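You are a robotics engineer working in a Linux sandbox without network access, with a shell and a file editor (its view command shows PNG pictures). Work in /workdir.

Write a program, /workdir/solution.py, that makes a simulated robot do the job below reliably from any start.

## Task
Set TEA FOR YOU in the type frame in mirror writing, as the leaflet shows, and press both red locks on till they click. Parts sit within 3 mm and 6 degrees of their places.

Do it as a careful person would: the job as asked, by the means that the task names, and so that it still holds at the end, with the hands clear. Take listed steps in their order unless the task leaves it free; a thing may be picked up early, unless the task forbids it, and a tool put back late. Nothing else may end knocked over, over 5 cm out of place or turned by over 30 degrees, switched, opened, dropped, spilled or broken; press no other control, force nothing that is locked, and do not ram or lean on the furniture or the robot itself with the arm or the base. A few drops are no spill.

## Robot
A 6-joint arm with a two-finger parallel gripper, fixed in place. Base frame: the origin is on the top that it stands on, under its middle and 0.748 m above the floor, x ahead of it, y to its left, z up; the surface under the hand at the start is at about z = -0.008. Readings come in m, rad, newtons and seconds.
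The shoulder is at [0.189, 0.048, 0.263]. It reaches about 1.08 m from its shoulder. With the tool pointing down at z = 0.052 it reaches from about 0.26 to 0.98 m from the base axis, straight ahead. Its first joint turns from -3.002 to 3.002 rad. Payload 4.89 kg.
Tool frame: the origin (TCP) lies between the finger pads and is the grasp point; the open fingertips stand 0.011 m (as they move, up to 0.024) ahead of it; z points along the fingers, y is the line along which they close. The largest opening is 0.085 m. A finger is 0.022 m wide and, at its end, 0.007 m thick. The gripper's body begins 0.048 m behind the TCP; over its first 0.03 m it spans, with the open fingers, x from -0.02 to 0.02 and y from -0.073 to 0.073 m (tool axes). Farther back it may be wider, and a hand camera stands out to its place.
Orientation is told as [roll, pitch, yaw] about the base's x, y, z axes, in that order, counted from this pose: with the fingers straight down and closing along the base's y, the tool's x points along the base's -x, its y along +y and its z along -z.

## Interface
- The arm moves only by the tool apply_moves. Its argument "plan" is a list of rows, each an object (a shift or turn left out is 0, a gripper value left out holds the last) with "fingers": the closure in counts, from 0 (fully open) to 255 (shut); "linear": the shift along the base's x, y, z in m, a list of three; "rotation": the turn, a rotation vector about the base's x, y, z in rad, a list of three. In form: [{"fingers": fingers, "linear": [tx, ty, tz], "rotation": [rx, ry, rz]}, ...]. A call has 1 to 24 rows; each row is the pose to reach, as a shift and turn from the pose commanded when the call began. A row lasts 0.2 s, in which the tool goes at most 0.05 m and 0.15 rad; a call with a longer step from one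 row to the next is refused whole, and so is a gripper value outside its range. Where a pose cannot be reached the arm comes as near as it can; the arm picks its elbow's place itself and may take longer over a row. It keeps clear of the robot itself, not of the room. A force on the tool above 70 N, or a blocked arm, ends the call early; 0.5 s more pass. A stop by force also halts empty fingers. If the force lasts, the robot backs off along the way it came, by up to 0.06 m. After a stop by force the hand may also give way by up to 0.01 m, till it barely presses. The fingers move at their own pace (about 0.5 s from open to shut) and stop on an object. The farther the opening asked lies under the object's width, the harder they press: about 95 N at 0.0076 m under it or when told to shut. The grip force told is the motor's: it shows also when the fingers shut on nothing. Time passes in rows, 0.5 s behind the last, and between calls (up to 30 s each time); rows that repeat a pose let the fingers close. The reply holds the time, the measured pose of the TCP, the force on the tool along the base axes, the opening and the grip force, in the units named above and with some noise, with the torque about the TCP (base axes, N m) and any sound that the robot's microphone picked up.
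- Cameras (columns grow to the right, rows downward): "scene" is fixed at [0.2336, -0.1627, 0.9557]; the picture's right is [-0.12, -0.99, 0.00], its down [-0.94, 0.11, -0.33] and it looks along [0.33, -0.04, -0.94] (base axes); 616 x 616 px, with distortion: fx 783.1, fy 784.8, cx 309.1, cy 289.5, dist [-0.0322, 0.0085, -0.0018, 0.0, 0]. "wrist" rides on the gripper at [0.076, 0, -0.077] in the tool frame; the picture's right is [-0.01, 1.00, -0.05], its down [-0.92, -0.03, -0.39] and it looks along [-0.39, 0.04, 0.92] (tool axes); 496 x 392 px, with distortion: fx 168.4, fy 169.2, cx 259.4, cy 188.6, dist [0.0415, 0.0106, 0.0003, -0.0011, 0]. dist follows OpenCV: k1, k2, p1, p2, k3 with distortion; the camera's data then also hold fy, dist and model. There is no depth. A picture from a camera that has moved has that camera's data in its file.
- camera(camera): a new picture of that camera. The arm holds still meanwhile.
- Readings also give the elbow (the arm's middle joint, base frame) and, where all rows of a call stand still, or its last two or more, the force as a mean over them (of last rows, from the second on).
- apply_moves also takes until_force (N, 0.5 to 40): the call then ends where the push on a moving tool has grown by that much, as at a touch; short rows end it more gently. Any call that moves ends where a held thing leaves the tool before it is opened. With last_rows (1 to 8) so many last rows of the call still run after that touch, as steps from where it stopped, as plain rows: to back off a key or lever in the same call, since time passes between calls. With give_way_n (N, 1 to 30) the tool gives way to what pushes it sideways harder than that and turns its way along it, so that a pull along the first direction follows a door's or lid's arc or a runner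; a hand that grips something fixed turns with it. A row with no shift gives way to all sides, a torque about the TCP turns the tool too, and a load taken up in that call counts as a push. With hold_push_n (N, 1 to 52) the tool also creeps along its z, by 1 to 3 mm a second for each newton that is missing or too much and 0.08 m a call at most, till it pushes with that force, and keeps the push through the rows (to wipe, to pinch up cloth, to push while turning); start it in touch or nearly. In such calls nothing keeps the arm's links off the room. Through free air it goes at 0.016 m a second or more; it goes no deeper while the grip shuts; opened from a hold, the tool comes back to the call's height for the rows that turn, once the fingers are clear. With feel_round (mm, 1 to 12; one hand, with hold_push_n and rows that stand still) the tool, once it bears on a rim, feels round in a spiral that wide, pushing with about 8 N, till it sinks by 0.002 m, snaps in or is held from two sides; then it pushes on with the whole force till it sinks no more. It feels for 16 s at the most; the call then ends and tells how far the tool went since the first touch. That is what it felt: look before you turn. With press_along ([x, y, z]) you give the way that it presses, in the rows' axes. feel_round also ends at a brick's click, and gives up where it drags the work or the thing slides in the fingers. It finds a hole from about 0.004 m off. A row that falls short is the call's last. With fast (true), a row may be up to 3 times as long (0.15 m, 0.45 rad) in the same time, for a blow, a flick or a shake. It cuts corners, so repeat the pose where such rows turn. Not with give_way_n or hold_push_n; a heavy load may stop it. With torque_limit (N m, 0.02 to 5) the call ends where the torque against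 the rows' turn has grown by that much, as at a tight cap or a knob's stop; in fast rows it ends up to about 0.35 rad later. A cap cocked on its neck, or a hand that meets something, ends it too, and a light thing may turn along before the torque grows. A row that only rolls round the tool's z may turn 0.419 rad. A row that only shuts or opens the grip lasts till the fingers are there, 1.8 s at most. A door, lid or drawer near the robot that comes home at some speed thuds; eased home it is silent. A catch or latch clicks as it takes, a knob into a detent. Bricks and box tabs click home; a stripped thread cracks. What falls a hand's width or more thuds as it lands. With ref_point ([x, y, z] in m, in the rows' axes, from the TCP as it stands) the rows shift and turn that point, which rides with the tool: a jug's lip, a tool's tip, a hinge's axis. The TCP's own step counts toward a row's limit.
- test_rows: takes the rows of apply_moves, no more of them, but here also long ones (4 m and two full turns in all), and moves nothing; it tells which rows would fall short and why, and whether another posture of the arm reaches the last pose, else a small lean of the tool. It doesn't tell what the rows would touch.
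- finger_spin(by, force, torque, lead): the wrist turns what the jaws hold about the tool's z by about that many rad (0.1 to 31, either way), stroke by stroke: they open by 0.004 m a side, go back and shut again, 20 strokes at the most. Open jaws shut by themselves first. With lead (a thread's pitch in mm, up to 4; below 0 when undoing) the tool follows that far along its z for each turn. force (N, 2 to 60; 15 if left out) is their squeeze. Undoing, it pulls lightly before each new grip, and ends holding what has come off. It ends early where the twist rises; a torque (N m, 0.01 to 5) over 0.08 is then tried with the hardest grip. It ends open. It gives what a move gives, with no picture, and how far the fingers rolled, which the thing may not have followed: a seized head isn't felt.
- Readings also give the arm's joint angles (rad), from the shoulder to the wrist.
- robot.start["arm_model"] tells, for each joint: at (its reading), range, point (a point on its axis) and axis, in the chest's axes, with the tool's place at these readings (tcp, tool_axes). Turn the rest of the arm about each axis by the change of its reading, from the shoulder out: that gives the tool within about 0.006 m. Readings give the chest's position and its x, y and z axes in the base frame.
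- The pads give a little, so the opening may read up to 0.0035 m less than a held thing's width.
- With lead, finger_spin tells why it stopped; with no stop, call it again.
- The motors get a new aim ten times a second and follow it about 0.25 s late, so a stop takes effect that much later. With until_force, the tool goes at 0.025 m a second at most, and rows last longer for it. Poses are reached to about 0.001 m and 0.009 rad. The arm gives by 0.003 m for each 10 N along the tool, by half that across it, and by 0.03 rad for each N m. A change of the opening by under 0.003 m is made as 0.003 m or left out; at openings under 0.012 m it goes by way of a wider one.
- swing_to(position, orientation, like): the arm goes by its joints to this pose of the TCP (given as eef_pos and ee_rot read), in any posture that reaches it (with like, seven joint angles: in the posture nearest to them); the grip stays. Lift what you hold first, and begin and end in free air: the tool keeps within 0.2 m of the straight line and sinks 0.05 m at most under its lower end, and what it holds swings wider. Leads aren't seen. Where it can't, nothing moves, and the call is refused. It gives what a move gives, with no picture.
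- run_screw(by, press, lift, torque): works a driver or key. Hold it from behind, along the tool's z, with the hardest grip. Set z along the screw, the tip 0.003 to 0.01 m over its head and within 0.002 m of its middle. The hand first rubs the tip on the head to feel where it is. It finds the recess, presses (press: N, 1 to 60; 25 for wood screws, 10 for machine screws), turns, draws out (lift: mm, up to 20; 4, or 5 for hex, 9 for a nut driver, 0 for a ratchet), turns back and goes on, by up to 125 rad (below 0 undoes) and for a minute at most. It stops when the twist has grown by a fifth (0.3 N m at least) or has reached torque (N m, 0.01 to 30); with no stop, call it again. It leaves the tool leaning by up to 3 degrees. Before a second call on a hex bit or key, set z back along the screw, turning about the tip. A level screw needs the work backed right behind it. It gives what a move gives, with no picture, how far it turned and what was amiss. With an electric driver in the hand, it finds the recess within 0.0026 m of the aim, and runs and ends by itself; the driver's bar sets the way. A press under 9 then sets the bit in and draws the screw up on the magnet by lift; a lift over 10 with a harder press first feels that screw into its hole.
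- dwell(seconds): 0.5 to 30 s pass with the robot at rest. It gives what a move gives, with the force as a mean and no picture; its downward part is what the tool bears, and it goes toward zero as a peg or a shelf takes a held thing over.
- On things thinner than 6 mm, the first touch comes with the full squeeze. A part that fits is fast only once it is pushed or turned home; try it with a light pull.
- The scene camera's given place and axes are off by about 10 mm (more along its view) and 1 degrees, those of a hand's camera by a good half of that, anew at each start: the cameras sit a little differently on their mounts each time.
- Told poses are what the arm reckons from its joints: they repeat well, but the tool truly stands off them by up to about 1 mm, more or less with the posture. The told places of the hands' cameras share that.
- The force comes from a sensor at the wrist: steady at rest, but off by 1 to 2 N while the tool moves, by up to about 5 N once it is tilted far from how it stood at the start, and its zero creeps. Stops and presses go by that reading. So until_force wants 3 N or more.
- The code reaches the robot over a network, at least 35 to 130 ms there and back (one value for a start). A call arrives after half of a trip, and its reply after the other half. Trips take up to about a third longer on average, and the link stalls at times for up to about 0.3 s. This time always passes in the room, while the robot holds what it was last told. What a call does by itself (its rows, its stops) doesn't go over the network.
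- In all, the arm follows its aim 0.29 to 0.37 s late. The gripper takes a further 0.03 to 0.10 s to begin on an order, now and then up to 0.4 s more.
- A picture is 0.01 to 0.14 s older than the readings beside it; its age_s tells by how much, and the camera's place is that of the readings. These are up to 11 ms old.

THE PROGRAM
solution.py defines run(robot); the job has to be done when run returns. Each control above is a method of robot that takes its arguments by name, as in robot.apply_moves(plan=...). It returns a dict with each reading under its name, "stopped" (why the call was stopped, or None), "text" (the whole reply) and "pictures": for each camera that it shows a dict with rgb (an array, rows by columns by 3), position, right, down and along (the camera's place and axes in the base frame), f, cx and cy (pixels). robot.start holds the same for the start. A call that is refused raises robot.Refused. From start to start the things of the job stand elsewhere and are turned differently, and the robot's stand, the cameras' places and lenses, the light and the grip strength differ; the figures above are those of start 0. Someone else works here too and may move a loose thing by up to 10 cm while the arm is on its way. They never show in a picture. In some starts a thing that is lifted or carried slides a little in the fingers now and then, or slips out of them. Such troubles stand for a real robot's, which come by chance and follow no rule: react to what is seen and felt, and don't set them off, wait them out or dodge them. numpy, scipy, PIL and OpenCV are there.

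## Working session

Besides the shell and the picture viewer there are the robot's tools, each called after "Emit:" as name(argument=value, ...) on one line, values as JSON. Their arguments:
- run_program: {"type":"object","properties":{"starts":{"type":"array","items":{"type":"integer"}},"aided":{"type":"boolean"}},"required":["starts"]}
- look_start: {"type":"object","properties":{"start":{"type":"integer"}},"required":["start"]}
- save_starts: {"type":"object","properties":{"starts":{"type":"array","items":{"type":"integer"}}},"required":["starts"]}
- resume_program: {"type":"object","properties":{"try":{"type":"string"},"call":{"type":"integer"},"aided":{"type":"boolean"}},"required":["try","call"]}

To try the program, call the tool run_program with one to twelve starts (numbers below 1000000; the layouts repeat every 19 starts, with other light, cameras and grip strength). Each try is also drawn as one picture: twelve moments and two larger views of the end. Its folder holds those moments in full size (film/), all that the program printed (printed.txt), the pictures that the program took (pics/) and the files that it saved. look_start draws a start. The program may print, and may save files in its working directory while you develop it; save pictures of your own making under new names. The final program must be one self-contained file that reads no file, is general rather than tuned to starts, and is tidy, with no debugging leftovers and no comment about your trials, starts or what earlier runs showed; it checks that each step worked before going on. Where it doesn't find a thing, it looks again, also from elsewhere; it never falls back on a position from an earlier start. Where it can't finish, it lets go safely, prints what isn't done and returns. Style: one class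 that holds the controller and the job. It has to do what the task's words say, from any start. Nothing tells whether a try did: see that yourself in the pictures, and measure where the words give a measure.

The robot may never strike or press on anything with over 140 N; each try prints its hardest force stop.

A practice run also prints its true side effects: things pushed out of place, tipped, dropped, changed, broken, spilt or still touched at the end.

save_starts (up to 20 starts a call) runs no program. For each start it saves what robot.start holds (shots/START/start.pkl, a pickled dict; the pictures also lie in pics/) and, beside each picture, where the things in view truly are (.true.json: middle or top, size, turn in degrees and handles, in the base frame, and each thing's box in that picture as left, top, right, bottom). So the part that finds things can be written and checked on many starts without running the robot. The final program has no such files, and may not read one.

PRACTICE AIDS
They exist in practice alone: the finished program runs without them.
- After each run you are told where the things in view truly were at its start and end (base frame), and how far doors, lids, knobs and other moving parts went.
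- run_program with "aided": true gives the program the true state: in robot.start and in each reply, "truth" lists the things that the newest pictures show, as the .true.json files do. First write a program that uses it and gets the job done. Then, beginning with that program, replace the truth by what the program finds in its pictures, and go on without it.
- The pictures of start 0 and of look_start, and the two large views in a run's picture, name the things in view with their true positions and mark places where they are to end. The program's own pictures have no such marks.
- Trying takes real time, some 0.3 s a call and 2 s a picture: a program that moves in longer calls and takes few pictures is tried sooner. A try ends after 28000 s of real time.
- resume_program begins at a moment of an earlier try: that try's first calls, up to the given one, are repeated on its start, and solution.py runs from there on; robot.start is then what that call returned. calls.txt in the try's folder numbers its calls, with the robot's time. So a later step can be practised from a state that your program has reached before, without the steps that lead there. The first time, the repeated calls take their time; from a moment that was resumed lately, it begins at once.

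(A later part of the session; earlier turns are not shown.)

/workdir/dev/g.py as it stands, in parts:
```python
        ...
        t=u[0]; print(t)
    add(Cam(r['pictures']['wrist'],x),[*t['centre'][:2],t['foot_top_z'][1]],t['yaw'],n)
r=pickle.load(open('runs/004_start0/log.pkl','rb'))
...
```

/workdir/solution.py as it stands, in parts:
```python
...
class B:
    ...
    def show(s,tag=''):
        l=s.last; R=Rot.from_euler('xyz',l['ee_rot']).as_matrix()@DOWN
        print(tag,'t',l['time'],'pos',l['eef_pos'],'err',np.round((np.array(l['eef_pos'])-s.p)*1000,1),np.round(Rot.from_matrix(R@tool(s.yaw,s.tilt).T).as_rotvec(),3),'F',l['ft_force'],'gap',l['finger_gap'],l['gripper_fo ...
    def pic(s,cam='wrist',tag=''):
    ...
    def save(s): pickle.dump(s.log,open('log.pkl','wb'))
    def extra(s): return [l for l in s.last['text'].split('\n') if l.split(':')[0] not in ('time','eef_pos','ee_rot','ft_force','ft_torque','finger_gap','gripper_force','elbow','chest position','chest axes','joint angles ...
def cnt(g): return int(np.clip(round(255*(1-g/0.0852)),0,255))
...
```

```bash
cd /workdir; mkdir -p src
cat > src/a_head.py <<'E'
"""Sets TEA FOR YOU in a type frame, in mirror writing, and presses both red locks on.

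The wrist camera is calibrated on the frame and then surveys the table. Each part is looked at
from close by, stood up or moved into the open if need be, felt into its channel and checked there.
"""
from itertools import product
from types import SimpleNamespace

import cv2
import numpy as np
from scipy import ndimage
from scipy.spatial.transform import Rotation

MM = 0.001
UP = np.array([0.0, 0.0, 1.0])
FINGERS_DOWN = np.diag([-1.0, 1.0, -1.0])
FULL_GAP = 0.0852

# The kit in its own units (about a millimetre each); the true unit is measured on the frame.
# Axes: x along a row toward the pegs, y away from the label, z out of the printing face.
FRAME = np.array([178.0, 98.0, 16.0])
CHANNEL = np.array([145.0, 25.0, 8.0])
LABEL = (0.0, -41.7, 50.4, 8.6)
PEG_X = 64.0
LETTER = (18.0, 24.0, 22.0)
SIZES = {"leaf": (36.3, 24.0, 22.0), "space": (18.0, 24.0, 18.0), "lock": (16.0, 24.0, 20.9)}
RELIEF = 1.5

# The leaflet's rows: their y in the frame and their blocks from left to right.
ROWS = ((22.5, ("leaf", "A", "E", "T", "leaf")),
        (-22.5, ("U", "O", "Y", "space", "R", "O", "F")))

# The surroundings, in metres and radians.
BOARD_THICKNESS = 0.0116
LEAFLET_WIDTH, LEAFLET_LENGTH, LEAFLET_LEAN = 0.42, 0.297, 0.47


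def turn(vector):
    """The matrix of a rotation vector."""
    return cv2.Rodrigues(np.asarray(vector, float))[0]


def turn_between(first, second):
    """The rotation vector that takes one set of axes to another."""
    return Rotation.from_matrix(second @ first.T).as_rotvec()


def wrap(angle):
    return (angle + np.pi) % (2 * np.pi) - np.pi


def heading(vector):
    return np.arctan2(vector[1], vector[0])


def length(vectors):
    return np.linalg.norm(vectors, axis=-1)


def tool_axes(pose):
    """A pose is (x, y, z, yaw, tilt); a positive tilt about the closing line lifts the camera."""
    return turn(UP * pose[3]) @ turn([0.0, pose[4], 0.0]) @ FINGERS_DOWN


def shifted(pose, shift):
    return np.r_[pose[:3] + shift, pose[3:]]


def fingertip(gap):
    """How far the fingertips stand ahead of the TCP: the fingers swing on an arc."""
    return 0.0243 - 0.057 + np.sqrt(0.057 ** 2 - (gap / 2 - 0.0055) ** 2)


def box(centre, axes, size, **more):
    return SimpleNamespace(centre=np.array(centre, float), axes=axes, size=np.array(size, float),
                           **more)


def changed(record, **changes):
    return SimpleNamespace(**{**vars(record), **changes})


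def box_points(body, spacing=np.inf):
    """Points on the surface of a box; by default its corners."""
    counts = np.maximum(np.ceil(body.size / spacing), 1).astype(int) + 1
    grid = np.stack(np.meshgrid(*[np.linspace(-0.5, 0.5, n) for n in counts]), -1).reshape(-1, 3)
    return body.centre + (grid[np.abs(grid).max(1) > 0.499] * body.size) @ body.axes.T


def box_distance(body, points):
    """The distance of points from a box, negative inside."""
    beyond = np.abs((points - body.centre) @ body.axes) - body.size / 2
    return length(np.maximum(beyond, 0)) + np.minimum(beyond.max(-1), 0)


def box_edges(size, spacing):
    """Samples of a box's edges: point, direction and the normals of the two faces that meet."""
    unit, samples = np.eye(3), []
    for along, one, other in product(range(3), (-1, 1), (-1, 1)):
        first, second = one * unit[along - 1], other * unit[along - 2]
        for share in np.linspace(-0.38, 0.38, max(3, round(size[along] / spacing))):
            point = ((first + second) / 2 + share * unit[along]) * size
            samples.append((point, unit[along], first, second))
    return np.array(samples)


def rectangle_edges(x, y, width, depth, z, spacing):
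    """Edge samples, as of a box, of a rectangle that faces up."""
    samples = box_edges(np.array([width, depth, 0.0]), spacing)
    samples = samples[samples[:, 2:, 2].max(1) > 0.5]
    samples[:, 0] += (x, y, z)
    samples[:, 2:] = UP
    return samples


def plane_grid(centre, axes, size, step):
    """A grid of points in a plane; columns follow the first of the axes, rows the second."""
    across, along = (np.arange(-round(s / 2 / step), round(s / 2 / step) + 1) * step
                     for s in size[:2])
    return centre + across[None, :, None] * axes[:, 0] + along[:, None, None] * axes[:, 1]


def sample(image, pixels):
    """An image's values at an array of pixel positions; zero outside."""
    rows = pixels.reshape(-1, pixels.shape[-2], 2).astype(np.float32)
    values = cv2.remap(image, rows, None, cv2.INTER_LINEAR)
    return values.reshape(pixels.shape[:-1] + image.shape[2:])


def solve(residuals, start, steps, soft=np.inf, rounds=3):
    """Gauss-Newton; residuals beyond `soft` count less, `steps` are the difference steps."""
    x = np.array(start, float)
    for _ in range(rounds):
        now = residuals(x)
        slopes = np.column_stack([residuals(x + step) - now for step in np.diag(steps)])
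        weighted = slopes / (1 + (now / soft) ** 2)[:, None]
        x -= steps * np.linalg.solve(weighted.T @ slopes + 1e-9 * np.eye(len(x)), weighted.T @ now)
    return x


def draw_glyphs():
    """The printing faces as seen from outside (mirrored), ink = 1, at half a unit a pixel."""
    def bar(x0, x1, y0, y1):
        return [(x0, y0), (x1, y0), (x1, y1), (x0, y1)]

    def arc(x, y, rx, ry, first=0, last=360):
        angles = np.radians(np.linspace(first, last, 40))
        return list(zip(x + rx * np.cos(angles), y + ry * np.sin(angles)))

    def both_sides(half):
        return half + [(-x, y) for x, y in reversed(half)]

    def blade(x):
        angles = np.linspace(0, 2 * np.pi, 40)
        bulge = 3.9 * np.sign(np.sin(angles)) * np.abs(np.sin(angles)) ** 1.6
        return np.c_[6.8 * np.cos(angles), bulge] @ turn(UP * 0.41)[:2, :2] + (x, 0)

    stem, head, foot = bar(3.3, 6.7, -9.5, 9.5), bar(-6, 6.7, 6.1, 9.5), bar(-6, 6.7, -9.5, -6.1)
    waist = bar(-4, 6.7, -1.7, 1.7)
    bowl = arc(-0.7, 3.7, 5.8, 5.8, 90, 270) + [(6.7, -2.1), (6.7, 9.5)]
    eye = arc(-0.7, 3.7, 2.45, 2.45, 90, 270) + [(3.3, 1.25), (3.3, 6.15)]
    inked_and_cut = {
        "A": ([both_sides([(1.4, 9.5), (7.2, -9.5), (4, -9.5), (2.7, -5.6)])],
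              [[(0, 2.6), (1.55, -2.1), (-1.55, -2.1)]]),
        "E": ([stem, head, waist, foot], []),
        "F": ([stem, head, waist], []),
        "L": ([stem, foot], []),
        "O": ([arc(0, 0, 7, 9.55)], [arc(0, 0, 3.6, 6.2)]),
        "P": ([stem, bowl], [eye]),
        "R": ([stem, bowl, [(-6.8, -9.5), (-3.1, -9.5), (1.4, -1.5), (-2.3, -1.5)]], [eye]),
        "T": ([bar(-6.9, 6.9, 6.1, 9.5), bar(-1.7, 1.7, -9.5, 9.5)], []),
        "U": ([arc(0, -3.2, 6.8, 6.3, 180, 360) + [(6.8, 9.5), (-6.8, 9.5)]],
              [arc(0, -3.2, 3.4, 3, 180, 360) + [(3.4, 10), (-3.4, 10)]]),
        "Y": ([both_sides([(0, 3), (3.6, 9.5), (7.5, 9.5), (1.7, -0.7), (1.7, -9.5)])], []),
        "leaf": ([blade(-9.5), blade(9.5), arc(0, 0, 2.3, 2.3)], []),
    }
    glyphs = {}
    for name, layers in inked_and_cut.items():
        shape = np.array([69, 33] if name == "leaf" else [33, 43])
        canvas = np.zeros(shape[::-1] * 8, np.float32)
        for value, outlines in zip((1.0, 0.0), layers):
            for outline in outlines:
                corners = np.round(np.array(outline) * 16 + shape * 4 - 0.5).astype(np.int32)
                cv2.fillPoly(canvas, [corners], value)
        small = cv2.resize(canvas, None, fx=1 / 8, fy=1 / 8, interpolation=cv2.INTER_AREA)
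        glyphs[name] = cv2.GaussianBlur(small, (0, 0), 1.1)
    return glyphs


class Typesetter:
    """The arm's controller, its sight and the job."""

    def __init__(self, robot):
        self.robot = robot
        self.reply = robot.start
        self.aim, self.aim_axes = self.measured()
        self.mount_error = np.zeros(6)
        wrist = robot.start["pictures"]["wrist"]
        self.camera_place = (np.array(wrist["position"]) - self.aim) @ self.aim_axes
        self.glyphs = draw_glyphs()
        self.unit = 0.96 * MM
        self.frame = self.board = self.leaflet = None
        self.board_z = 0.005
        self.loose = []
        self.slots = []
        self.held = None
        self.clicks = 0

E
cat > src/b_arm.py <<'E'
    # ------------------------------------------------------------------ the arm

    def measured(self):
        """The TCP's place and the tool's axes, as last read."""
        axes = Rotation.from_euler("xyz", self.reply["ee_rot"]).as_matrix() @ FINGERS_DOWN
        return np.array(self.reply["eef_pos"], float), axes

    @staticmethod
    def first_joint(pose):
        """The angle of the first joint at a pose."""
        wrist = pose[:2] - 0.242 * tool_axes(pose)[:2, 2] - (0.06, 0.0)
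        return heading(wrist) - np.arcsin(min(1.0, 0.134 / length(wrist)))

    def pose_at(self, place, yaw, tilt=0.0):
        """A pose with its yaw counted so that the last joint stays within its range."""
        middle = self.first_joint(np.r_[place, yaw, tilt])
        return np.r_[place, middle + wrap(yaw - middle), tilt]

    def pose(self):
        """The commanded pose."""
        yaw = heading(self.aim_axes[:, 1]) - np.pi / 2
        return self.pose_at(self.aim, yaw, np.arcsin(self.aim_axes[2, 0]))

    def row(self, pose):
        return {"linear": (pose[:3] - self.aim).tolist(),
                "rotation": turn_between(self.aim_axes, tool_axes(pose)).tolist()}

    def send(self, rows, gap=None, **options):
        """Runs rows and listens for clicks; tells whether they all ran."""
        if gap is not None:
            counts = int(np.clip(round(255 * (1 - gap / FULL_GAP)), 0, 255))
            rows = [dict(row, fingers=counts) for row in rows]
        self.reply = self.robot.apply_moves(plan=rows, **options)
        self.clicks += any(word in str(self.reply.get("heard")) for word in ("snap", "click"))
        return not self.reply["stopped"] and "out of reach" not in self.reply["text"]

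    @staticmethod
    def steps_along(way, step):
        """Cuts a way through several poses into steps short enough for rows."""
        poses = []
        for first, last in zip(way, way[1:]):
            change = last - first
            count = int(np.ceil(max(length(change[:3]) / step, length(change[3:]) / 0.135)))
            poses += [first + change * (n + 1) / count for n in range(count)]
        return poses or [way[-1]]

    def move(self, way, gap=None, step=0.04, **options):
        """Goes through the poses of a way; tells whether it got to the end."""
        poses = self.steps_along([self.pose(), *way], step)
        for first in range(0, len(poses), 24):
            batch = poses[first:first + 24]
            arrived = self.send([self.row(pose) for pose in batch], gap, **options)
            place, axes = self.measured()
            if arrived:
                # The commanded pose is not told: a share of each miss keeps its tally true.
                goal, goal_axes = batch[-1][:3], tool_axes(batch[-1])
                share = 0.2 if length(place - goal) < 2 * MM else 0.8
                self.aim = goal + share * (place - goal)
                self.aim_axes = turn(share * turn_between(goal_axes, axes)) @ goal_axes
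            else:
                self.aim, self.aim_axes = place, axes
                return False
        return True

    def shift(self, by, **options):
        return self.move([shifted(self.pose(), by)], **options)

    def set_gap(self, gap):
        """Opens or shuts the fingers; gives the opening that they reach."""
        self.send([{}] * 2, gap)
        return self.reply["finger_gap"]

    def push(self, force, **options):
        """Pushes along the fingers with a force, feeling round if asked to."""
        self.send([{}] * 6, hold_push_n=force, **options)
        self.aim, self.aim_axes = self.measured()

    def hand(self, gap):
        """The hand as boxes in the tool's axes, the finger pads first."""
        inner, tip = gap / 2, fingertip(gap)
        fingers = [(0.011, inner, inner + 0.0075, tip - 0.038, tip),
                   (0.008, inner, inner + 0.012, tip - 0.038, tip - 0.013),
                   (0.018, inner, inner + 0.032, tip - 0.06, tip - 0.038),
                   (0.02, 0.008, 0.073, -0.09, tip - 0.056)]
        boxes = [((0, side * (y0 + y1) / 2, (z0 + z1) / 2), (2 * x, y1 - y0, z1 - z0))
                 for (x, y0, y1, z0, z1), side in product(fingers, (-1, 1))]
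        boxes += [((0, 0, -0.075), (0.04, 0.08, 0.054)),
                  ((0, 0, -0.15), (0.08, 0.086, 0.1)),
                  ((-0.043, 0, -0.106), (0.026, 0.04, 0.042)),
                  (self.camera_place + (0.003, 0, -0.021), (0.042, 0.04, 0.04))]
        return [box(centre, np.eye(3), size) for centre, size in boxes]

    def wrist_joints(self, pose):
        """Points along the wrist and the end of the forearm, which are 0.1 m thick."""
        along, angle = tool_axes(pose)[:, 2], self.first_joint(pose)
        side = np.array([-np.sin(angle), np.cos(angle), 0.0])
        outward = np.cross(along, side) / length(np.cross(along, side))
        third = pose[:3] - 0.242 * along
        second = third - 0.1 * outward
        first = second - 0.127 * side
        return np.array([third - 0.015 * along, (third + second) / 2, second - 0.015 * outward,
                         (second + first) / 2, first - 0.015 * side,
                         first + 0.05 * UP - 0.06 * np.cross(side, UP)])

    def clearance(self, poses, gap, things=()):
        """How near the hand and wrist come to the table, the leaflet, the walls or the things."""
        hand = np.vstack([box_points(body, 0.005 if n < 4 else 0.012)
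                          for n, body in enumerate(self.hand(gap))])
        points = np.vstack([pose[:3] + hand @ tool_axes(pose).T for pose in poses])
        joints = np.vstack([self.wrist_joints(pose) for pose in poses])
        spare = np.r_[np.tile(np.where(hand[:, 2] < -0.03, 0.004, 0.0), len(poses)),
                      np.full(len(joints), 0.055)]
        points = np.vstack([points, joints])
        gaps = [points[:, 2] - self.surface_under(points) - spare + 0.002]
        if self.leaflet:
            local = (points - self.board.centre) @ self.board.axes
            gaps += [box_distance(self.leaflet, points) - spare - 0.006,
                     self.board.size[1] / 2 + 0.22 - local[:, 1] - spare,
                     self.board.size[0] / 2 + 0.25 - np.abs(local[:, 0]) - spare]
        low = points[:, 2] - spare < self.board_z + 0.06
        if low.any():
            gaps += [box_distance(thing, points[low]) - spare[low] for thing in things]
        return min(values.min() for values in gaps)

    def surface_under(self, points):
        """The height of the board, or beside it of the table."""
        if self.board is None:
            return np.full(points.shape[:-1], self.board_z)
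        local = np.abs((points - self.board.centre) @ self.board.axes)[..., :2]
        beside = (local > self.board.size[:2] / 2 + 0.003).any(-1)
        return self.board_z - BOARD_THICKNESS * beside

    def in_reach(self, way):
        """Asks the robot whether the arm can follow a way without meeting itself."""
        try:
            return "would fall short" not in self.robot.test_rows(plan=[*map(self.row, way)])["text"]
        except self.robot.Refused:
            return False

    def route(self, goal, before=(), after=()):
        """A way to a pose, round the base and over everything; None if there is none.

        `before` and `after` are poses that the arm has to pass first and to reach afterwards.
        """
        start = before[-1] if len(before) else self.pose()
        if length(goal[:2] - start[:2]) < 0.012 and length(goal[3:] - start[3:]) < 0.3:
            return [goal] if self.in_reach([*before, goal, *after]) else None
        ends = np.array([np.r_[length(pose[:2]), heading(pose), pose[2:]] for pose in (start, goal)])
        for height, bulge, upright in ((0.08, 0.0, 0.0), (0.13, 0.04, 1.0), (0.22, 0.1, 1.0)):
            way = []
            for share in np.linspace(0, 1, 7):
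                radius, angle, z, yaw, tilt = ends[0] + share * (ends[1] - ends[0])
                midway = min(1.0, 3 * share, 3 * (1 - share))
                radius += midway * min(bulge, max(0.0, 0.55 - radius))
                way.append(np.array([radius * np.cos(angle), radius * np.sin(angle),
                                     max(z, self.board_z + height), yaw,
                                     tilt * (1 - upright * midway)]))
            way = self.clear_of_leaflet(way)
            if way and self.in_reach([*before, *way, goal, *after]):
                return [*way, goal]
        return None

    def clear_of_leaflet(self, way):
        """Draws the middle of a way toward the front until the hand passes the leaflet."""
        if self.leaflet is None:
            return way
        for distance in (0.0, 0.04, 0.08, 0.12):
            drawn = [way[0], *(shifted(pose, -distance * self.board.axes[:, 1]) for pose in way),
                     way[-1]] if distance else way
            if self.clearance(self.steps_along(drawn, 0.05)[::2], 0.06) > 0:
                return drawn
        return None

    def travel(self, goal, gap=None):
        """Goes to a pose in free air, if there is a way."""
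        way = self.clearance([goal], FULL_GAP if gap is None else gap) > 0 and self.route(goal)
        return bool(way) and self.move(way, gap)

E
cat > src/c_eye.py <<'E'
    # ------------------------------------------------------------------ pictures

    @staticmethod
    def view_of(picture, on_hand=True):
        """A picture with its camera. Warmth is red against green and blue, whatever the light."""
        rgb = cv2.GaussianBlur(np.asarray(picture["rgb"], np.float32), (0, 0), 0.55)
        tone = np.log(rgb + 6)
        told = np.column_stack([picture["right"], picture["down"], picture["along"]])
        free = np.zeros(rgb.shape[:2], np.float32)
        free[3:-3, 3:-3] = 1
        return SimpleNamespace(
            rgb=rgb, tone=tone, warmth=tone @ np.float32([1, -0.5, -0.5]), free=free,
            light=np.sqrt(rgb @ np.float32([0.6, 0.4, 0])), on_hand=on_hand,
            place=np.array(picture["position"], float), axes=Rotation.from_matrix(told).as_matrix(),
            focus=np.array([picture["f"], picture.get("fy", picture["f"])]),
            middle=np.array([picture["cx"], picture["cy"]]), lens=picture.get("dist", [0.0] * 5))

    def eye(self, view):
        """Where a view was taken from, with the mount's error taken out."""
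        return view.place + view.axes @ self.mount_error[:3] * view.on_hand

    def project(self, view, points):
        axes = view.axes @ turn(self.mount_error[3:] * view.on_hand)
        local = (points - self.eye(view)) @ axes
        x, y = (local[..., n] / np.maximum(local[..., 2], 0.004) for n in (0, 1))
        k1, k2, p1, p2, k3 = view.lens
        square = np.minimum(x * x + y * y, 3.0)
        bend = 1 + square * (k1 + square * (k2 + square * k3))
        bend = bend + np.clip(2 * (p1 * y + p2 * x), -0.1, 0.1)
        pixels = np.stack([x * bend + p2 * square, y * bend + p1 * square], -1)
        return pixels * view.focus + view.middle

    def outside(self, view, bodies, margin=2):
        """The mask of the pixels that none of the boxes covers."""
        covered = np.zeros(view.free.shape, np.uint8)
        for body in bodies:
            pixels = np.round(self.project(view, box_points(body))).astype(np.int32)
            cv2.fillConvexPoly(covered, cv2.convexHull(pixels), 1)
        return np.float32(1 - cv2.dilate(covered, np.ones((2 * margin + 1,) * 2, np.uint8)))

    def hiding(self, views, bodies):
        """The views with some boxes masked out."""
        return [changed(view, free=view.free * self.outside(view, bodies)) for view in views]

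    def look(self):
        """A new view from the wrist, with the hand masked out."""
        self.send([{}])
        view = self.view_of(self.robot.camera(camera="wrist")["pictures"]["wrist"])
        place, axes = self.measured()
        hand = self.hand(self.reply["finger_gap"])[:-3]
        return self.hiding([view], [box(place + axes @ b.centre, axes, b.size) for b in hand])[0]

    def look_from(self, eye, yaw, tilt=0.0):
        """A list with the view from a camera position; empty if the hand cannot get there."""
        place = eye - tool_axes([0, 0, 0, yaw, tilt]) @ self.camera_place
        return [self.look()] if self.travel(self.pose_at(place, yaw, tilt), FULL_GAP) else []

    def look_at(self, point, yaw, slant=0.3, distance=0.15, tilt=0.0):
        """As look_from, for a point seen along a heading, at a slant from straight above."""
        ray = turn(UP * yaw) @ [np.sin(slant), 0.0, -np.cos(slant)]
        return self.look_from(point - distance * ray, yaw, tilt)

    def sharpness(self, view, points, normal=UP):
        """Pixels per square millimetre with which a view shows a surface at these points."""
        rays = self.eye(view) - points
        return (view.focus[0] * MM) ** 2 * np.maximum(rays @ normal, 0) / length(rays) ** 3

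    def warmth_map(self, views, grid):
        """The mean warmth over a level grid, and where it was seen at all."""
        total = weights = 0
        for view in views:
            pixels = self.project(view, grid)
            weight = sample(view.free, pixels) * self.sharpness(view, grid)
            total, weights = total + weight * sample(view.warmth, pixels), weights + weight
        return np.float32(total / (weights + 1e-9)), weights > 1e-3

    def edges_seen(self, view, body, edges, outline_only=False):
        """A body's edge samples that face a view, with their pixels and outward normals there."""
        rays = (self.eye(view) - body.centre) @ body.axes - edges[:, 0]
        facing = np.einsum("nkj,nj->nk", edges[:, 2:], rays / length(rays)[:, None])
        sliver = (facing.min(1) > 0) & (facing.min(1) < 0.12)
        edges = edges[(facing.max(1) > 0) & ((facing.min(1) <= 0) if outline_only else ~sliver)]
        local = edges[:, :1] + 0.1 * MM * np.stack(
            [0 * edges[:, 1], edges[:, 1], edges[:, 2] + edges[:, 3]], 1)
        pixels, along, out = self.project(view, body.centre + local @ body.axes.T).swapaxes(0, 1)
        normals = (along - pixels)[:, ::-1] * (1, -1) / (length(along - pixels)[:, None] + 1e-12)
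        normals *= np.where(((out - pixels) * normals).sum(1) < 0, -1, 1)[:, None]
        free = sample(view.free, pixels) > 0.99
        return edges[free], pixels[free], normals[free]

    def match_edges(self, view, body, edges, reach, by_warmth=False):
        """Looks across each edge for the strongest step within `reach` pixels.

        By warmth only the outline is sought, as a step from the body down to the teal board.
        Gives the body's points, the pixels found for them and the normals.
        """
        edges, pixels, normals = self.edges_seen(view, body, edges, by_warmth)
        if not len(edges):
            return edges[:, 0], pixels, normals
        offsets = np.arange(-reach - 0.5, reach + 0.51, 0.125)
        lines = pixels[:, None] + offsets[:, None] * normals[:, None]
        profile = sample(view.warmth if by_warmth else view.rgb, lines)
        steps = profile[:, :-8] - profile[:, 8:]
        steps = ndimage.gaussian_filter1d(steps, 8 if by_warmth else 2, axis=1, mode="nearest")
        steps = steps if by_warmth else length(steps) / (profile.mean((1, 2))[:, None] + 10)
        peaks = steps * (steps >= ndimage.maximum_filter1d(steps, 5, axis=1))
        peaks[:, [0, -1]] = 0
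        peaks *= (1 - 0.6 * (offsets[4:-4] / reach) ** 2) * sample(view.free, lines)[:, 4:-4]
        found = peaks.max(1) > 0.03
        pixels = pixels + offsets[4:-4][peaks.argmax(1), None] * normals
        return edges[found, 0], pixels[found], normals[found]

    def edge_misses(self, views, matches, body, scale=1.0):
        """How many pixels a body's edges lie beside those found."""
        return np.concatenate([
            ((self.project(view, body.centre + scale * points @ body.axes.T) - pixels)
             * normals).sum(1) for view, (points, pixels, normals) in zip(views, matches)])

    def fit_edges(self, views, body, edges, reaches, by_warmth=False):
        """Slides and turns a body on its support until its edges lie on those in the views.

        The body returned tells as `fit` the share of its edges that do.
        """
        def moved(x):
            return changed(body, centre=body.centre + (x[0], x[1], 0),
                           axes=turn(UP * x[2]) @ body.axes)

        def misses(x):
            return np.r_[self.edge_misses(views, matches, moved(x)), x * (30, 30, 1)]

        for reach in reaches:
            matches = [self.match_edges(view, body, edges, reach, by_warmth) for view in views]
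            body = moved(solve(misses, np.zeros(3), np.full(3, 1e-5), soft=reach / 3))
        seen = sum(len(self.edges_seen(view, body, edges, by_warmth)[0]) for view in views)
        close = np.abs(self.edge_misses(views, matches, body)) < (1.5 if by_warmth else 0.8)
        return changed(body, fit=close.sum() / max(seen, len(edges) / 5))

    # ------------------------------------------------------------------ frame, board, leaflet

    def frame_edges(self):
        top = FRAME[2] / 2
        edges = np.concatenate([box_edges(FRAME, 5), rectangle_edges(*LABEL, top, 4),
                                *(rectangle_edges(0, y, *CHANNEL[:2], top, 4) for y, _ in ROWS)])
        edges[:, 0] *= self.unit
        return edges[edges[:, 1, 2] == 0]

    def search_frame(self, views, around, span, yaws):
        """The best match for a grey rectangle with a yellow label on teal, and how good it is."""
        step, middle = 2 * MM, np.r_[around[:2], self.board_z + FRAME[2] * self.unit]
        grid = plane_grid(middle, np.eye(3), (span + 0.24,) * 2, step)
        warmth, seen = self.warmth_map(views, grid)
        if not seen.any():
            return None, 0.0
        teal = np.percentile(warmth[seen], 8)
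        warmth = np.float32(np.clip(np.where(seen, warmth - teal, 0.15), 0, 1.1))
        patch, best = plane_grid(np.zeros(3), np.eye(3), (0.24, 0.24), step), (None, 0.0)
        for yaw in yaws:
            local = (patch @ turn(UP * yaw))[..., :2] / self.unit
            beyond = (np.abs(local) - FRAME[:2] / 2).max(-1)
            label = (np.abs(local - LABEL[:2]) < np.array(LABEL[2:]) / 2).all(-1)
            window = np.float32(beyond < 16)
            model = np.float32(beyond < 0) + label
            model = (model - model[window > 0].mean()) * window
            sums = [cv2.matchTemplate(image, kernel, cv2.TM_CCORR) for image, kernel in
                    ((warmth, model), (warmth, window), (warmth ** 2, window))]
            spread = np.maximum(sums[2] - sums[1] ** 2 / window.sum(), 0.005 * window.sum())
            _, score, _, (x, y) = cv2.minMaxLoc(sums[0] / np.sqrt(spread * (model ** 2).sum()))
            if score > best[1]:
                centre = grid[y + len(patch) // 2, x + len(patch) // 2]
                best = box(centre - UP * FRAME[2] / 2 * self.unit, turn(UP * yaw),
                           FRAME * self.unit), score
        return best

    def guess_board(self):
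        """Where most teal lies within the arm's reach, by the fixed camera."""
        view = self.view_of(self.robot.start["pictures"]["scene"], on_hand=False)
        view.free *= view.rgb[..., 2] < 150
        grid = plane_grid(UP * self.board_z, np.eye(3), (2.0, 2.0), 0.01)
        warmth, seen = self.warmth_map([view], grid)
        teal = seen & (warmth < np.median(view.warmth) - 0.3)
        votes = ndimage.gaussian_filter(np.float32(teal), 12) * (np.abs(length(grid) - 0.56) < 0.1)
        return grid[np.unravel_index(votes.argmax(), votes.shape)]

    def find_frame(self):
        """Looks down from above the leaflet's height, first where the board seems to be."""
        height = self.board_z + 0.32
        self.shift(UP * max(0.0, height - self.aim[2]))
        sweep = [turn(UP * angle) @ [0.56, 0.0, 0.0] for angle in (-1.2, -0.6, 0.0, 0.6, 1.2, 1.8)]
        for spot in [self.guess_board(), *sweep]:
            if self.travel(self.pose_at(np.r_[spot[:2], height], heading(spot)), FULL_GAP):
                view = self.look()
                frame, score = self.search_frame([view], spot, 0.5, np.radians(range(0, 360, 6)))
                if score > 0.68:
                    self.frame = frame
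                    if self.calibrate(view):
                        return
        raise RuntimeError("the type frame was not found")

    def calibrate(self, overview):
        """Finds the camera mount's error and the frame's place, height and size from all sides."""
        yaw, views, centres = heading(self.frame.axes[:, 0]), [], []
        outward = yaw + np.pi * (self.frame.axes[:, 0] @ self.frame.centre < 0)
        taken = [overview]
        for side, slant, distance, tilt in (
                (outward, 0.25, 0.19, 0.0), (outward, 0.75, 0.21, -0.45), (outward, -0.1, 0.2, 0.4),
                (yaw + 1.57, 0.2, 0.175, 0.0), (yaw + 1.57, 0.6, 0.2, -0.3),
                (2 * yaw + np.pi - outward + 0.4 * np.cos(outward - yaw + np.pi), 0.25, 0.18, 0.0),
                (yaw - 1.57, 0.1, 0.19, 0.0)):
            taken += self.look_at(self.frame.centre, side, slant, distance, tilt)
        yaws = yaw + np.radians([-4, 0, 4, 176, 180, 184])
        found = [self.search_frame([view], self.frame.centre, 0.07, yaws) for view in taken]
        for view, (frame, score) in zip(taken, found):
            if score > 0.6:
                views.append(view)
                centres.append(self.project(view, frame.centre + UP * frame.size[2] / 2))
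        if len(views) < 4:
            return False
        yaw = heading(sum(frame.axes[:, 0] * score for frame, score in found if score > 0.6))
        edges, unit = self.frame_edges(), self.unit

        def adopt(x):
            self.mount_error, self.unit = x[:6], unit * x[10]
            self.frame = box(x[6:9], turn(UP * x[9]), FRAME * self.unit)
            self.board_z = x[8] - self.frame.size[2] / 2
            return np.r_[x[:3] * 100, x[3:6] * 50, x[9] - yaw, x[10] - 1]

        def centre_misses(x):
            prior, top = adopt(x), self.frame.centre + UP * self.frame.size[2] / 4
            return np.r_[np.ravel([self.project(view, top) for view in views]) - np.ravel(centres),
                         prior]

        def edge_misses(x):
            return np.r_[adopt(x), self.edge_misses(views, matches, self.frame, x[10] / scale)]

        steps = np.full(11, 1e-5)
        x = solve(centre_misses, np.r_[np.zeros(6), self.frame.centre, yaw, 1.0], steps)
        for reach in (9, 6, 4, 2.5, 2, 1.5, 1.5):
            adopt(x)
            edges, scale = self.frame_edges(), x[10]
            matches = [self.match_edges(view, self.frame, edges, reach, reach > 3) for view in views]
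            x = solve(edge_misses, x, steps, soft=reach / 4, rounds=4)
        adopt(x)
        self.overviews = views
        return self.fit_edges(views, self.frame, self.frame_edges(), [1.5]).fit > 0.6

    def measure_board(self, views):
        """The teal rectangle round the frame."""
        middle = np.r_[self.frame.centre[:2], self.board_z]
        grid = plane_grid(middle, self.frame.axes, (1.0, 0.6), 2 * MM)
        warmth, seen = self.warmth_map(views, grid)
        beside = box_distance(self.frame, grid)
        self.teal = np.median(warmth[(beside > 0.01) & (beside < 0.06)])
        self.grey = np.median(warmth[beside < MM])
        mask = ndimage.binary_opening(seen & (warmth < (self.teal + self.grey) / 2), iterations=3)
        labels, _ = ndimage.label(mask)
        mask = labels == np.bincount(labels[mask & (beside < 0.06)]).argmax()
        corners = cv2.boxPoints(cv2.minAreaRect(np.float32(grid[mask][:, :2])))
        sides = np.roll(corners, 1, 0) - corners
        axes = turn(UP * heading(max(sides, key=lambda side: side @ self.frame.axes[:2, 0])))
        self.board = box(np.r_[corners.mean(0), self.board_z], axes,
                         np.r_[np.ptp(corners @ axes[:2, :2], axis=0) + 2 * MM, 0.0])

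    def measure_leaflet(self, views):
        """Finds the leaning sheet behind the board by its side edges: paper against wood."""
        up_sheet = np.array([0.0, np.sin(LEAFLET_LEAN), np.cos(LEAFLET_LEAN)])
        axes = self.board.axes @ np.column_stack([[1, 0, 0], up_sheet, np.cross([1, 0, 0], up_sheet)])
        back = self.board.centre + self.board.axes[:, 1] * (self.board.size[1] / 2 + 0.02)
        feet = plane_grid(back - UP * BOARD_THICKNESS, self.board.axes, (0.4, 0.04), 0.004)
        feet, contrast = feet.reshape(-1, 1, 3), 0
        for view, side in product(views, (-1, 1)):
            rim = (feet + side * LEAFLET_WIDTH / 2 * axes[:, 0]
                   + np.linspace(0.005, 0.15, 12)[:, None] * axes[:, 1])
            paper, wood = (self.project(view, rim + side * d * axes[:, 0]) for d in (-0.004, 0.004))
            off_grey = [np.abs(sample(view.warmth, pixels) - self.grey) for pixels in (wood, paper)]
            contrast += (np.clip(off_grey[0] - off_grey[1], -0.15, 0.15)
                         * sample(view.free, paper) * sample(view.free, wood)).sum(1)
        self.leaflet = box(feet[contrast.argmax(), 0] + LEAFLET_LENGTH / 2 * axes[:, 1]
                           - 0.015 * axes[:, 2], axes, (LEAFLET_WIDTH, LEAFLET_LENGTH, 0.03))

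    def survey(self, lines, height):
        """Views along lines beside the board's middle, from one end to the other and back."""
        along = self.board.axes[:, 0] * np.sign(self.board.axes[:, 0] @ self.board.centre)
        stations, views = np.linspace(-0.47, 0.42, 5) * self.board.size[0], []
        for n, line in enumerate(lines):
            for station in stations[::(-1) ** n]:
                eye = self.board.centre + station * along + line * self.board.axes[:, 1] + UP * height
                for share, yaw in ((0.0, 0.0), (0.2, 1.5), (0.2, -1.5), (0.4, 1.5), (0.4, -1.5)):
                    nearer = eye + share * (self.board.centre + UP * 0.35 - eye)
                    seen = self.look_from(nearer, heading(along) + yaw)
                    if seen:
                        views += seen
                        break
        return views

E
: > src/d_parts.py
cat > src/e_job.py <<'E'
    def run(self):
        self.find_frame()
        self.measure_board(self.overviews)
        self.measure_leaflet(self.overviews)
        self.first=(self.board,self.leaflet)
        views = self.overviews + self.survey((0.06, -0.16), 0.21)
        self.measure_board(views)
        self.measure_leaflet(views)
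        self.views=views


def run(robot):
    Typesetter(robot).run()
E
cat > dev/harness0.py <<'E'


import pickle, time, traceback
class Spy:
    def __init__(s,r): s.r=r; s.start=r.start; s.Refused=r.Refused; s.truth={}; s.pics=[]; s.tests=0; s.note(r.start)
    def note(s,rep):
        for t in rep.get('truth') or []: s.truth[(t['name'],tuple(np.round(np.array(t['centre'])*100)))]=t
        return rep
    def apply_moves(s,**k):
        r=s.r.apply_moves(**k)
        if r['stopped'] or 'out of reach' in r['text']: print('STOP',r['text'].split('\n')[-1])
        return r
    def test_rows(s,**k): s.tests+=1; return s.r.test_rows(**k)
    def camera(s,**k): r=s.note(s.r.camera(**k)); s.pics.append(r['pictures']['wrist']); return r
class Dbg(Typesetter):
    def look(self):
        v=super().look(); self.robot.pics[-1]['free']=np.packbits(v.free>0); v.n=len(self.robot.pics)-1; return v
def run(robot):
    spy=Spy(robot); j=Dbg(spy); t=time.process_time()
    try: j.run()
    except Exception: traceback.print_exc()
    st={k:(vars(v) if isinstance(v,SimpleNamespace) else v) for k,v in vars(j).items() if k in('mount_error','unit','frame','board','leaflet','board_z','teal','grey')}
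    pickle.dump(dict(start=dict(robot.start),pics=spy.pics,truth=list(spy.truth.values()),state=st,used=[v.n for v in getattr(j,'views',[])]),open('log.pkl','wb'))
    print('cpu',round(time.process_time()-t,1),'pics',len(spy.pics),'calib',len(j.overviews),'tests',spy.tests,'mount',np.round(j.mount_error*1000,1),'unit',round(j.unit*1000,4))
E
cat > dev/build.sh <<'E'
cd /workdir; cat src/a_head.py src/b_arm.py src/c_eye.py src/d_parts.py src/e_job.py > dev/core.py; cp dev/core.py solution.py
[ -n "$1" ] && cat dev/$1.py >> solution.py; python3 -m py_compile solution.py
E
sh dev/build.sh harness0; cat > dev/t3.py <<'E'
import sys; sys.path.insert(0,'dev')
from core import *; import pickle
G=[]
for s in range(38):
    j=Typesetter(SimpleNamespace(start=pickle.load(open(f'shots/{s}/start.pkl','rb')))); G.append(j.guess_board()[:2])
G=np.array(G); print(np.c_[G[:19],G[19:]].round(2).tolist())
E
python3 dev/t3.py
```

```text
[[0.46, -0.09, 0.53, -0.18], [0.36, -0.55, 0.36, -0.55], [0.15, -0.64, 0.15, -0.64], [0.11, 0.45, 0.27, 0.6], [0.52, -0.36, 0.55, -0.36], [0.22, -0.54, 0.22, -0.55], [0.37, -0.54, 0.36, -0.53], [0.44, -0.49, 0.44, -0.49], [0.21, -0.62, 0.26, -0.38], [0.41, -0.5, 0.41, -0.51], [0.49, -0.41, 0.5, -0.4], [0.4, -0.52, 0.36, -0.55], [0.45, -0.44, 0.43, -0.46], [0.24, -0.41, 0.23, -0.43], [0.34, -0.32, 0.33, -0.57], [0.25, 0.61, 0.24, 0.61], [0.39, -0.26, 0.44, -0.49], [0.63, -0.15, 0.64, -0.16], [0.28, -0.39, 0.29, -0.38]]
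```

Emit:
run_program(starts=[12], aided=true)

```text
start 12: the program ran to its end; ended at 65 s after 73 calls; force stops 0; side effects: none; picture: runs/012_start12/film.png
truly, at the start (base frame, m): leaf block middle [0.233, -0.49, 0.021], turned 22.0 degrees; letter a block middle [0.204, -0.334, 0.021], turned 47.0 degrees; letter e block middle [0.362, -0.49, 0.021], turned -146.0 degrees; letter t block middle [0.524, -0.525, 0.021], turned -79.0 degrees; leaf block middle [0.489, -0.588, 0.021], turned 93.0 degrees; letter u block middle [0.068, -0.451, 0.021], turned -124.0 degrees; letter o block middle [0.571, -0.274, 0.009], turned 158.0 degrees; letter y block middle [0.148, -0.228, 0.021], turned 0.0 degrees; space block middle [0.128, -0.377, 0.018], turned 140.0 degrees; letter r block middle [0.406, -0.553, 0.021], turned -98.0 degrees; letter o block middle [0.627, -0.503, 0.021], turned -107.0 degrees; letter f block middle [0.289, -0.303, 0.021], turned -74.0 degrees; red lock middle [0.178, -0.441, 0.017], turned -91.0 degrees; red lock middle [0.242, -0.551, 0.017], turned -97.0 degrees; leaflet middle [0.254, -0.681, 0.13], turned 165.0 degrees; letter p block middle [0.151, -0.268, 0.021], turned 173.0 degrees
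truly, at the end (base frame, m): leaf block middle [0.233, -0.49, 0.021], turned 22.0 degrees; letter a block middle [0.204, -0.334, 0.021], turned 47.0 degrees; letter e block middle [0.362, -0.49, 0.021], turned -146.0 degrees; letter t block middle [0.524, -0.525, 0.021], turned -79.0 degrees; leaf block middle [0.489, -0.588, 0.021], turned 93.0 degrees; letter u block middle [0.068, -0.451, 0.021], turned -124.0 degrees; letter o block middle [0.571, -0.274, 0.009], turned 158.0 degrees; letter y block middle [0.148, -0.228, 0.021], turned 0.0 degrees; space block middle [0.128, -0.377, 0.018], turned 140.0 degrees; letter r block middle [0.406, -0.553, 0.021], turned -98.0 degrees; letter o block middle [0.627, -0.503, 0.021], turned -107.0 degrees; letter f block middle [0.289, -0.303, 0.021], turned -74.0 degrees; red lock middle [0.178, -0.441, 0.017], turned -91.0 degrees; red lock middle [0.242, -0.551, 0.017], turned -97.0 degrees; letter p block middle [0.151, -0.268, 0.021], turned 173.0 degrees; type frame middle [0.327, -0.4, 0.017], turned 165.0 degrees
cpu 1.5 pics 17 calib 7 tests 20 mount [ -0.3  -2.9 -10.7  -4.3  -8.2   4.4] unit 0.9717
```

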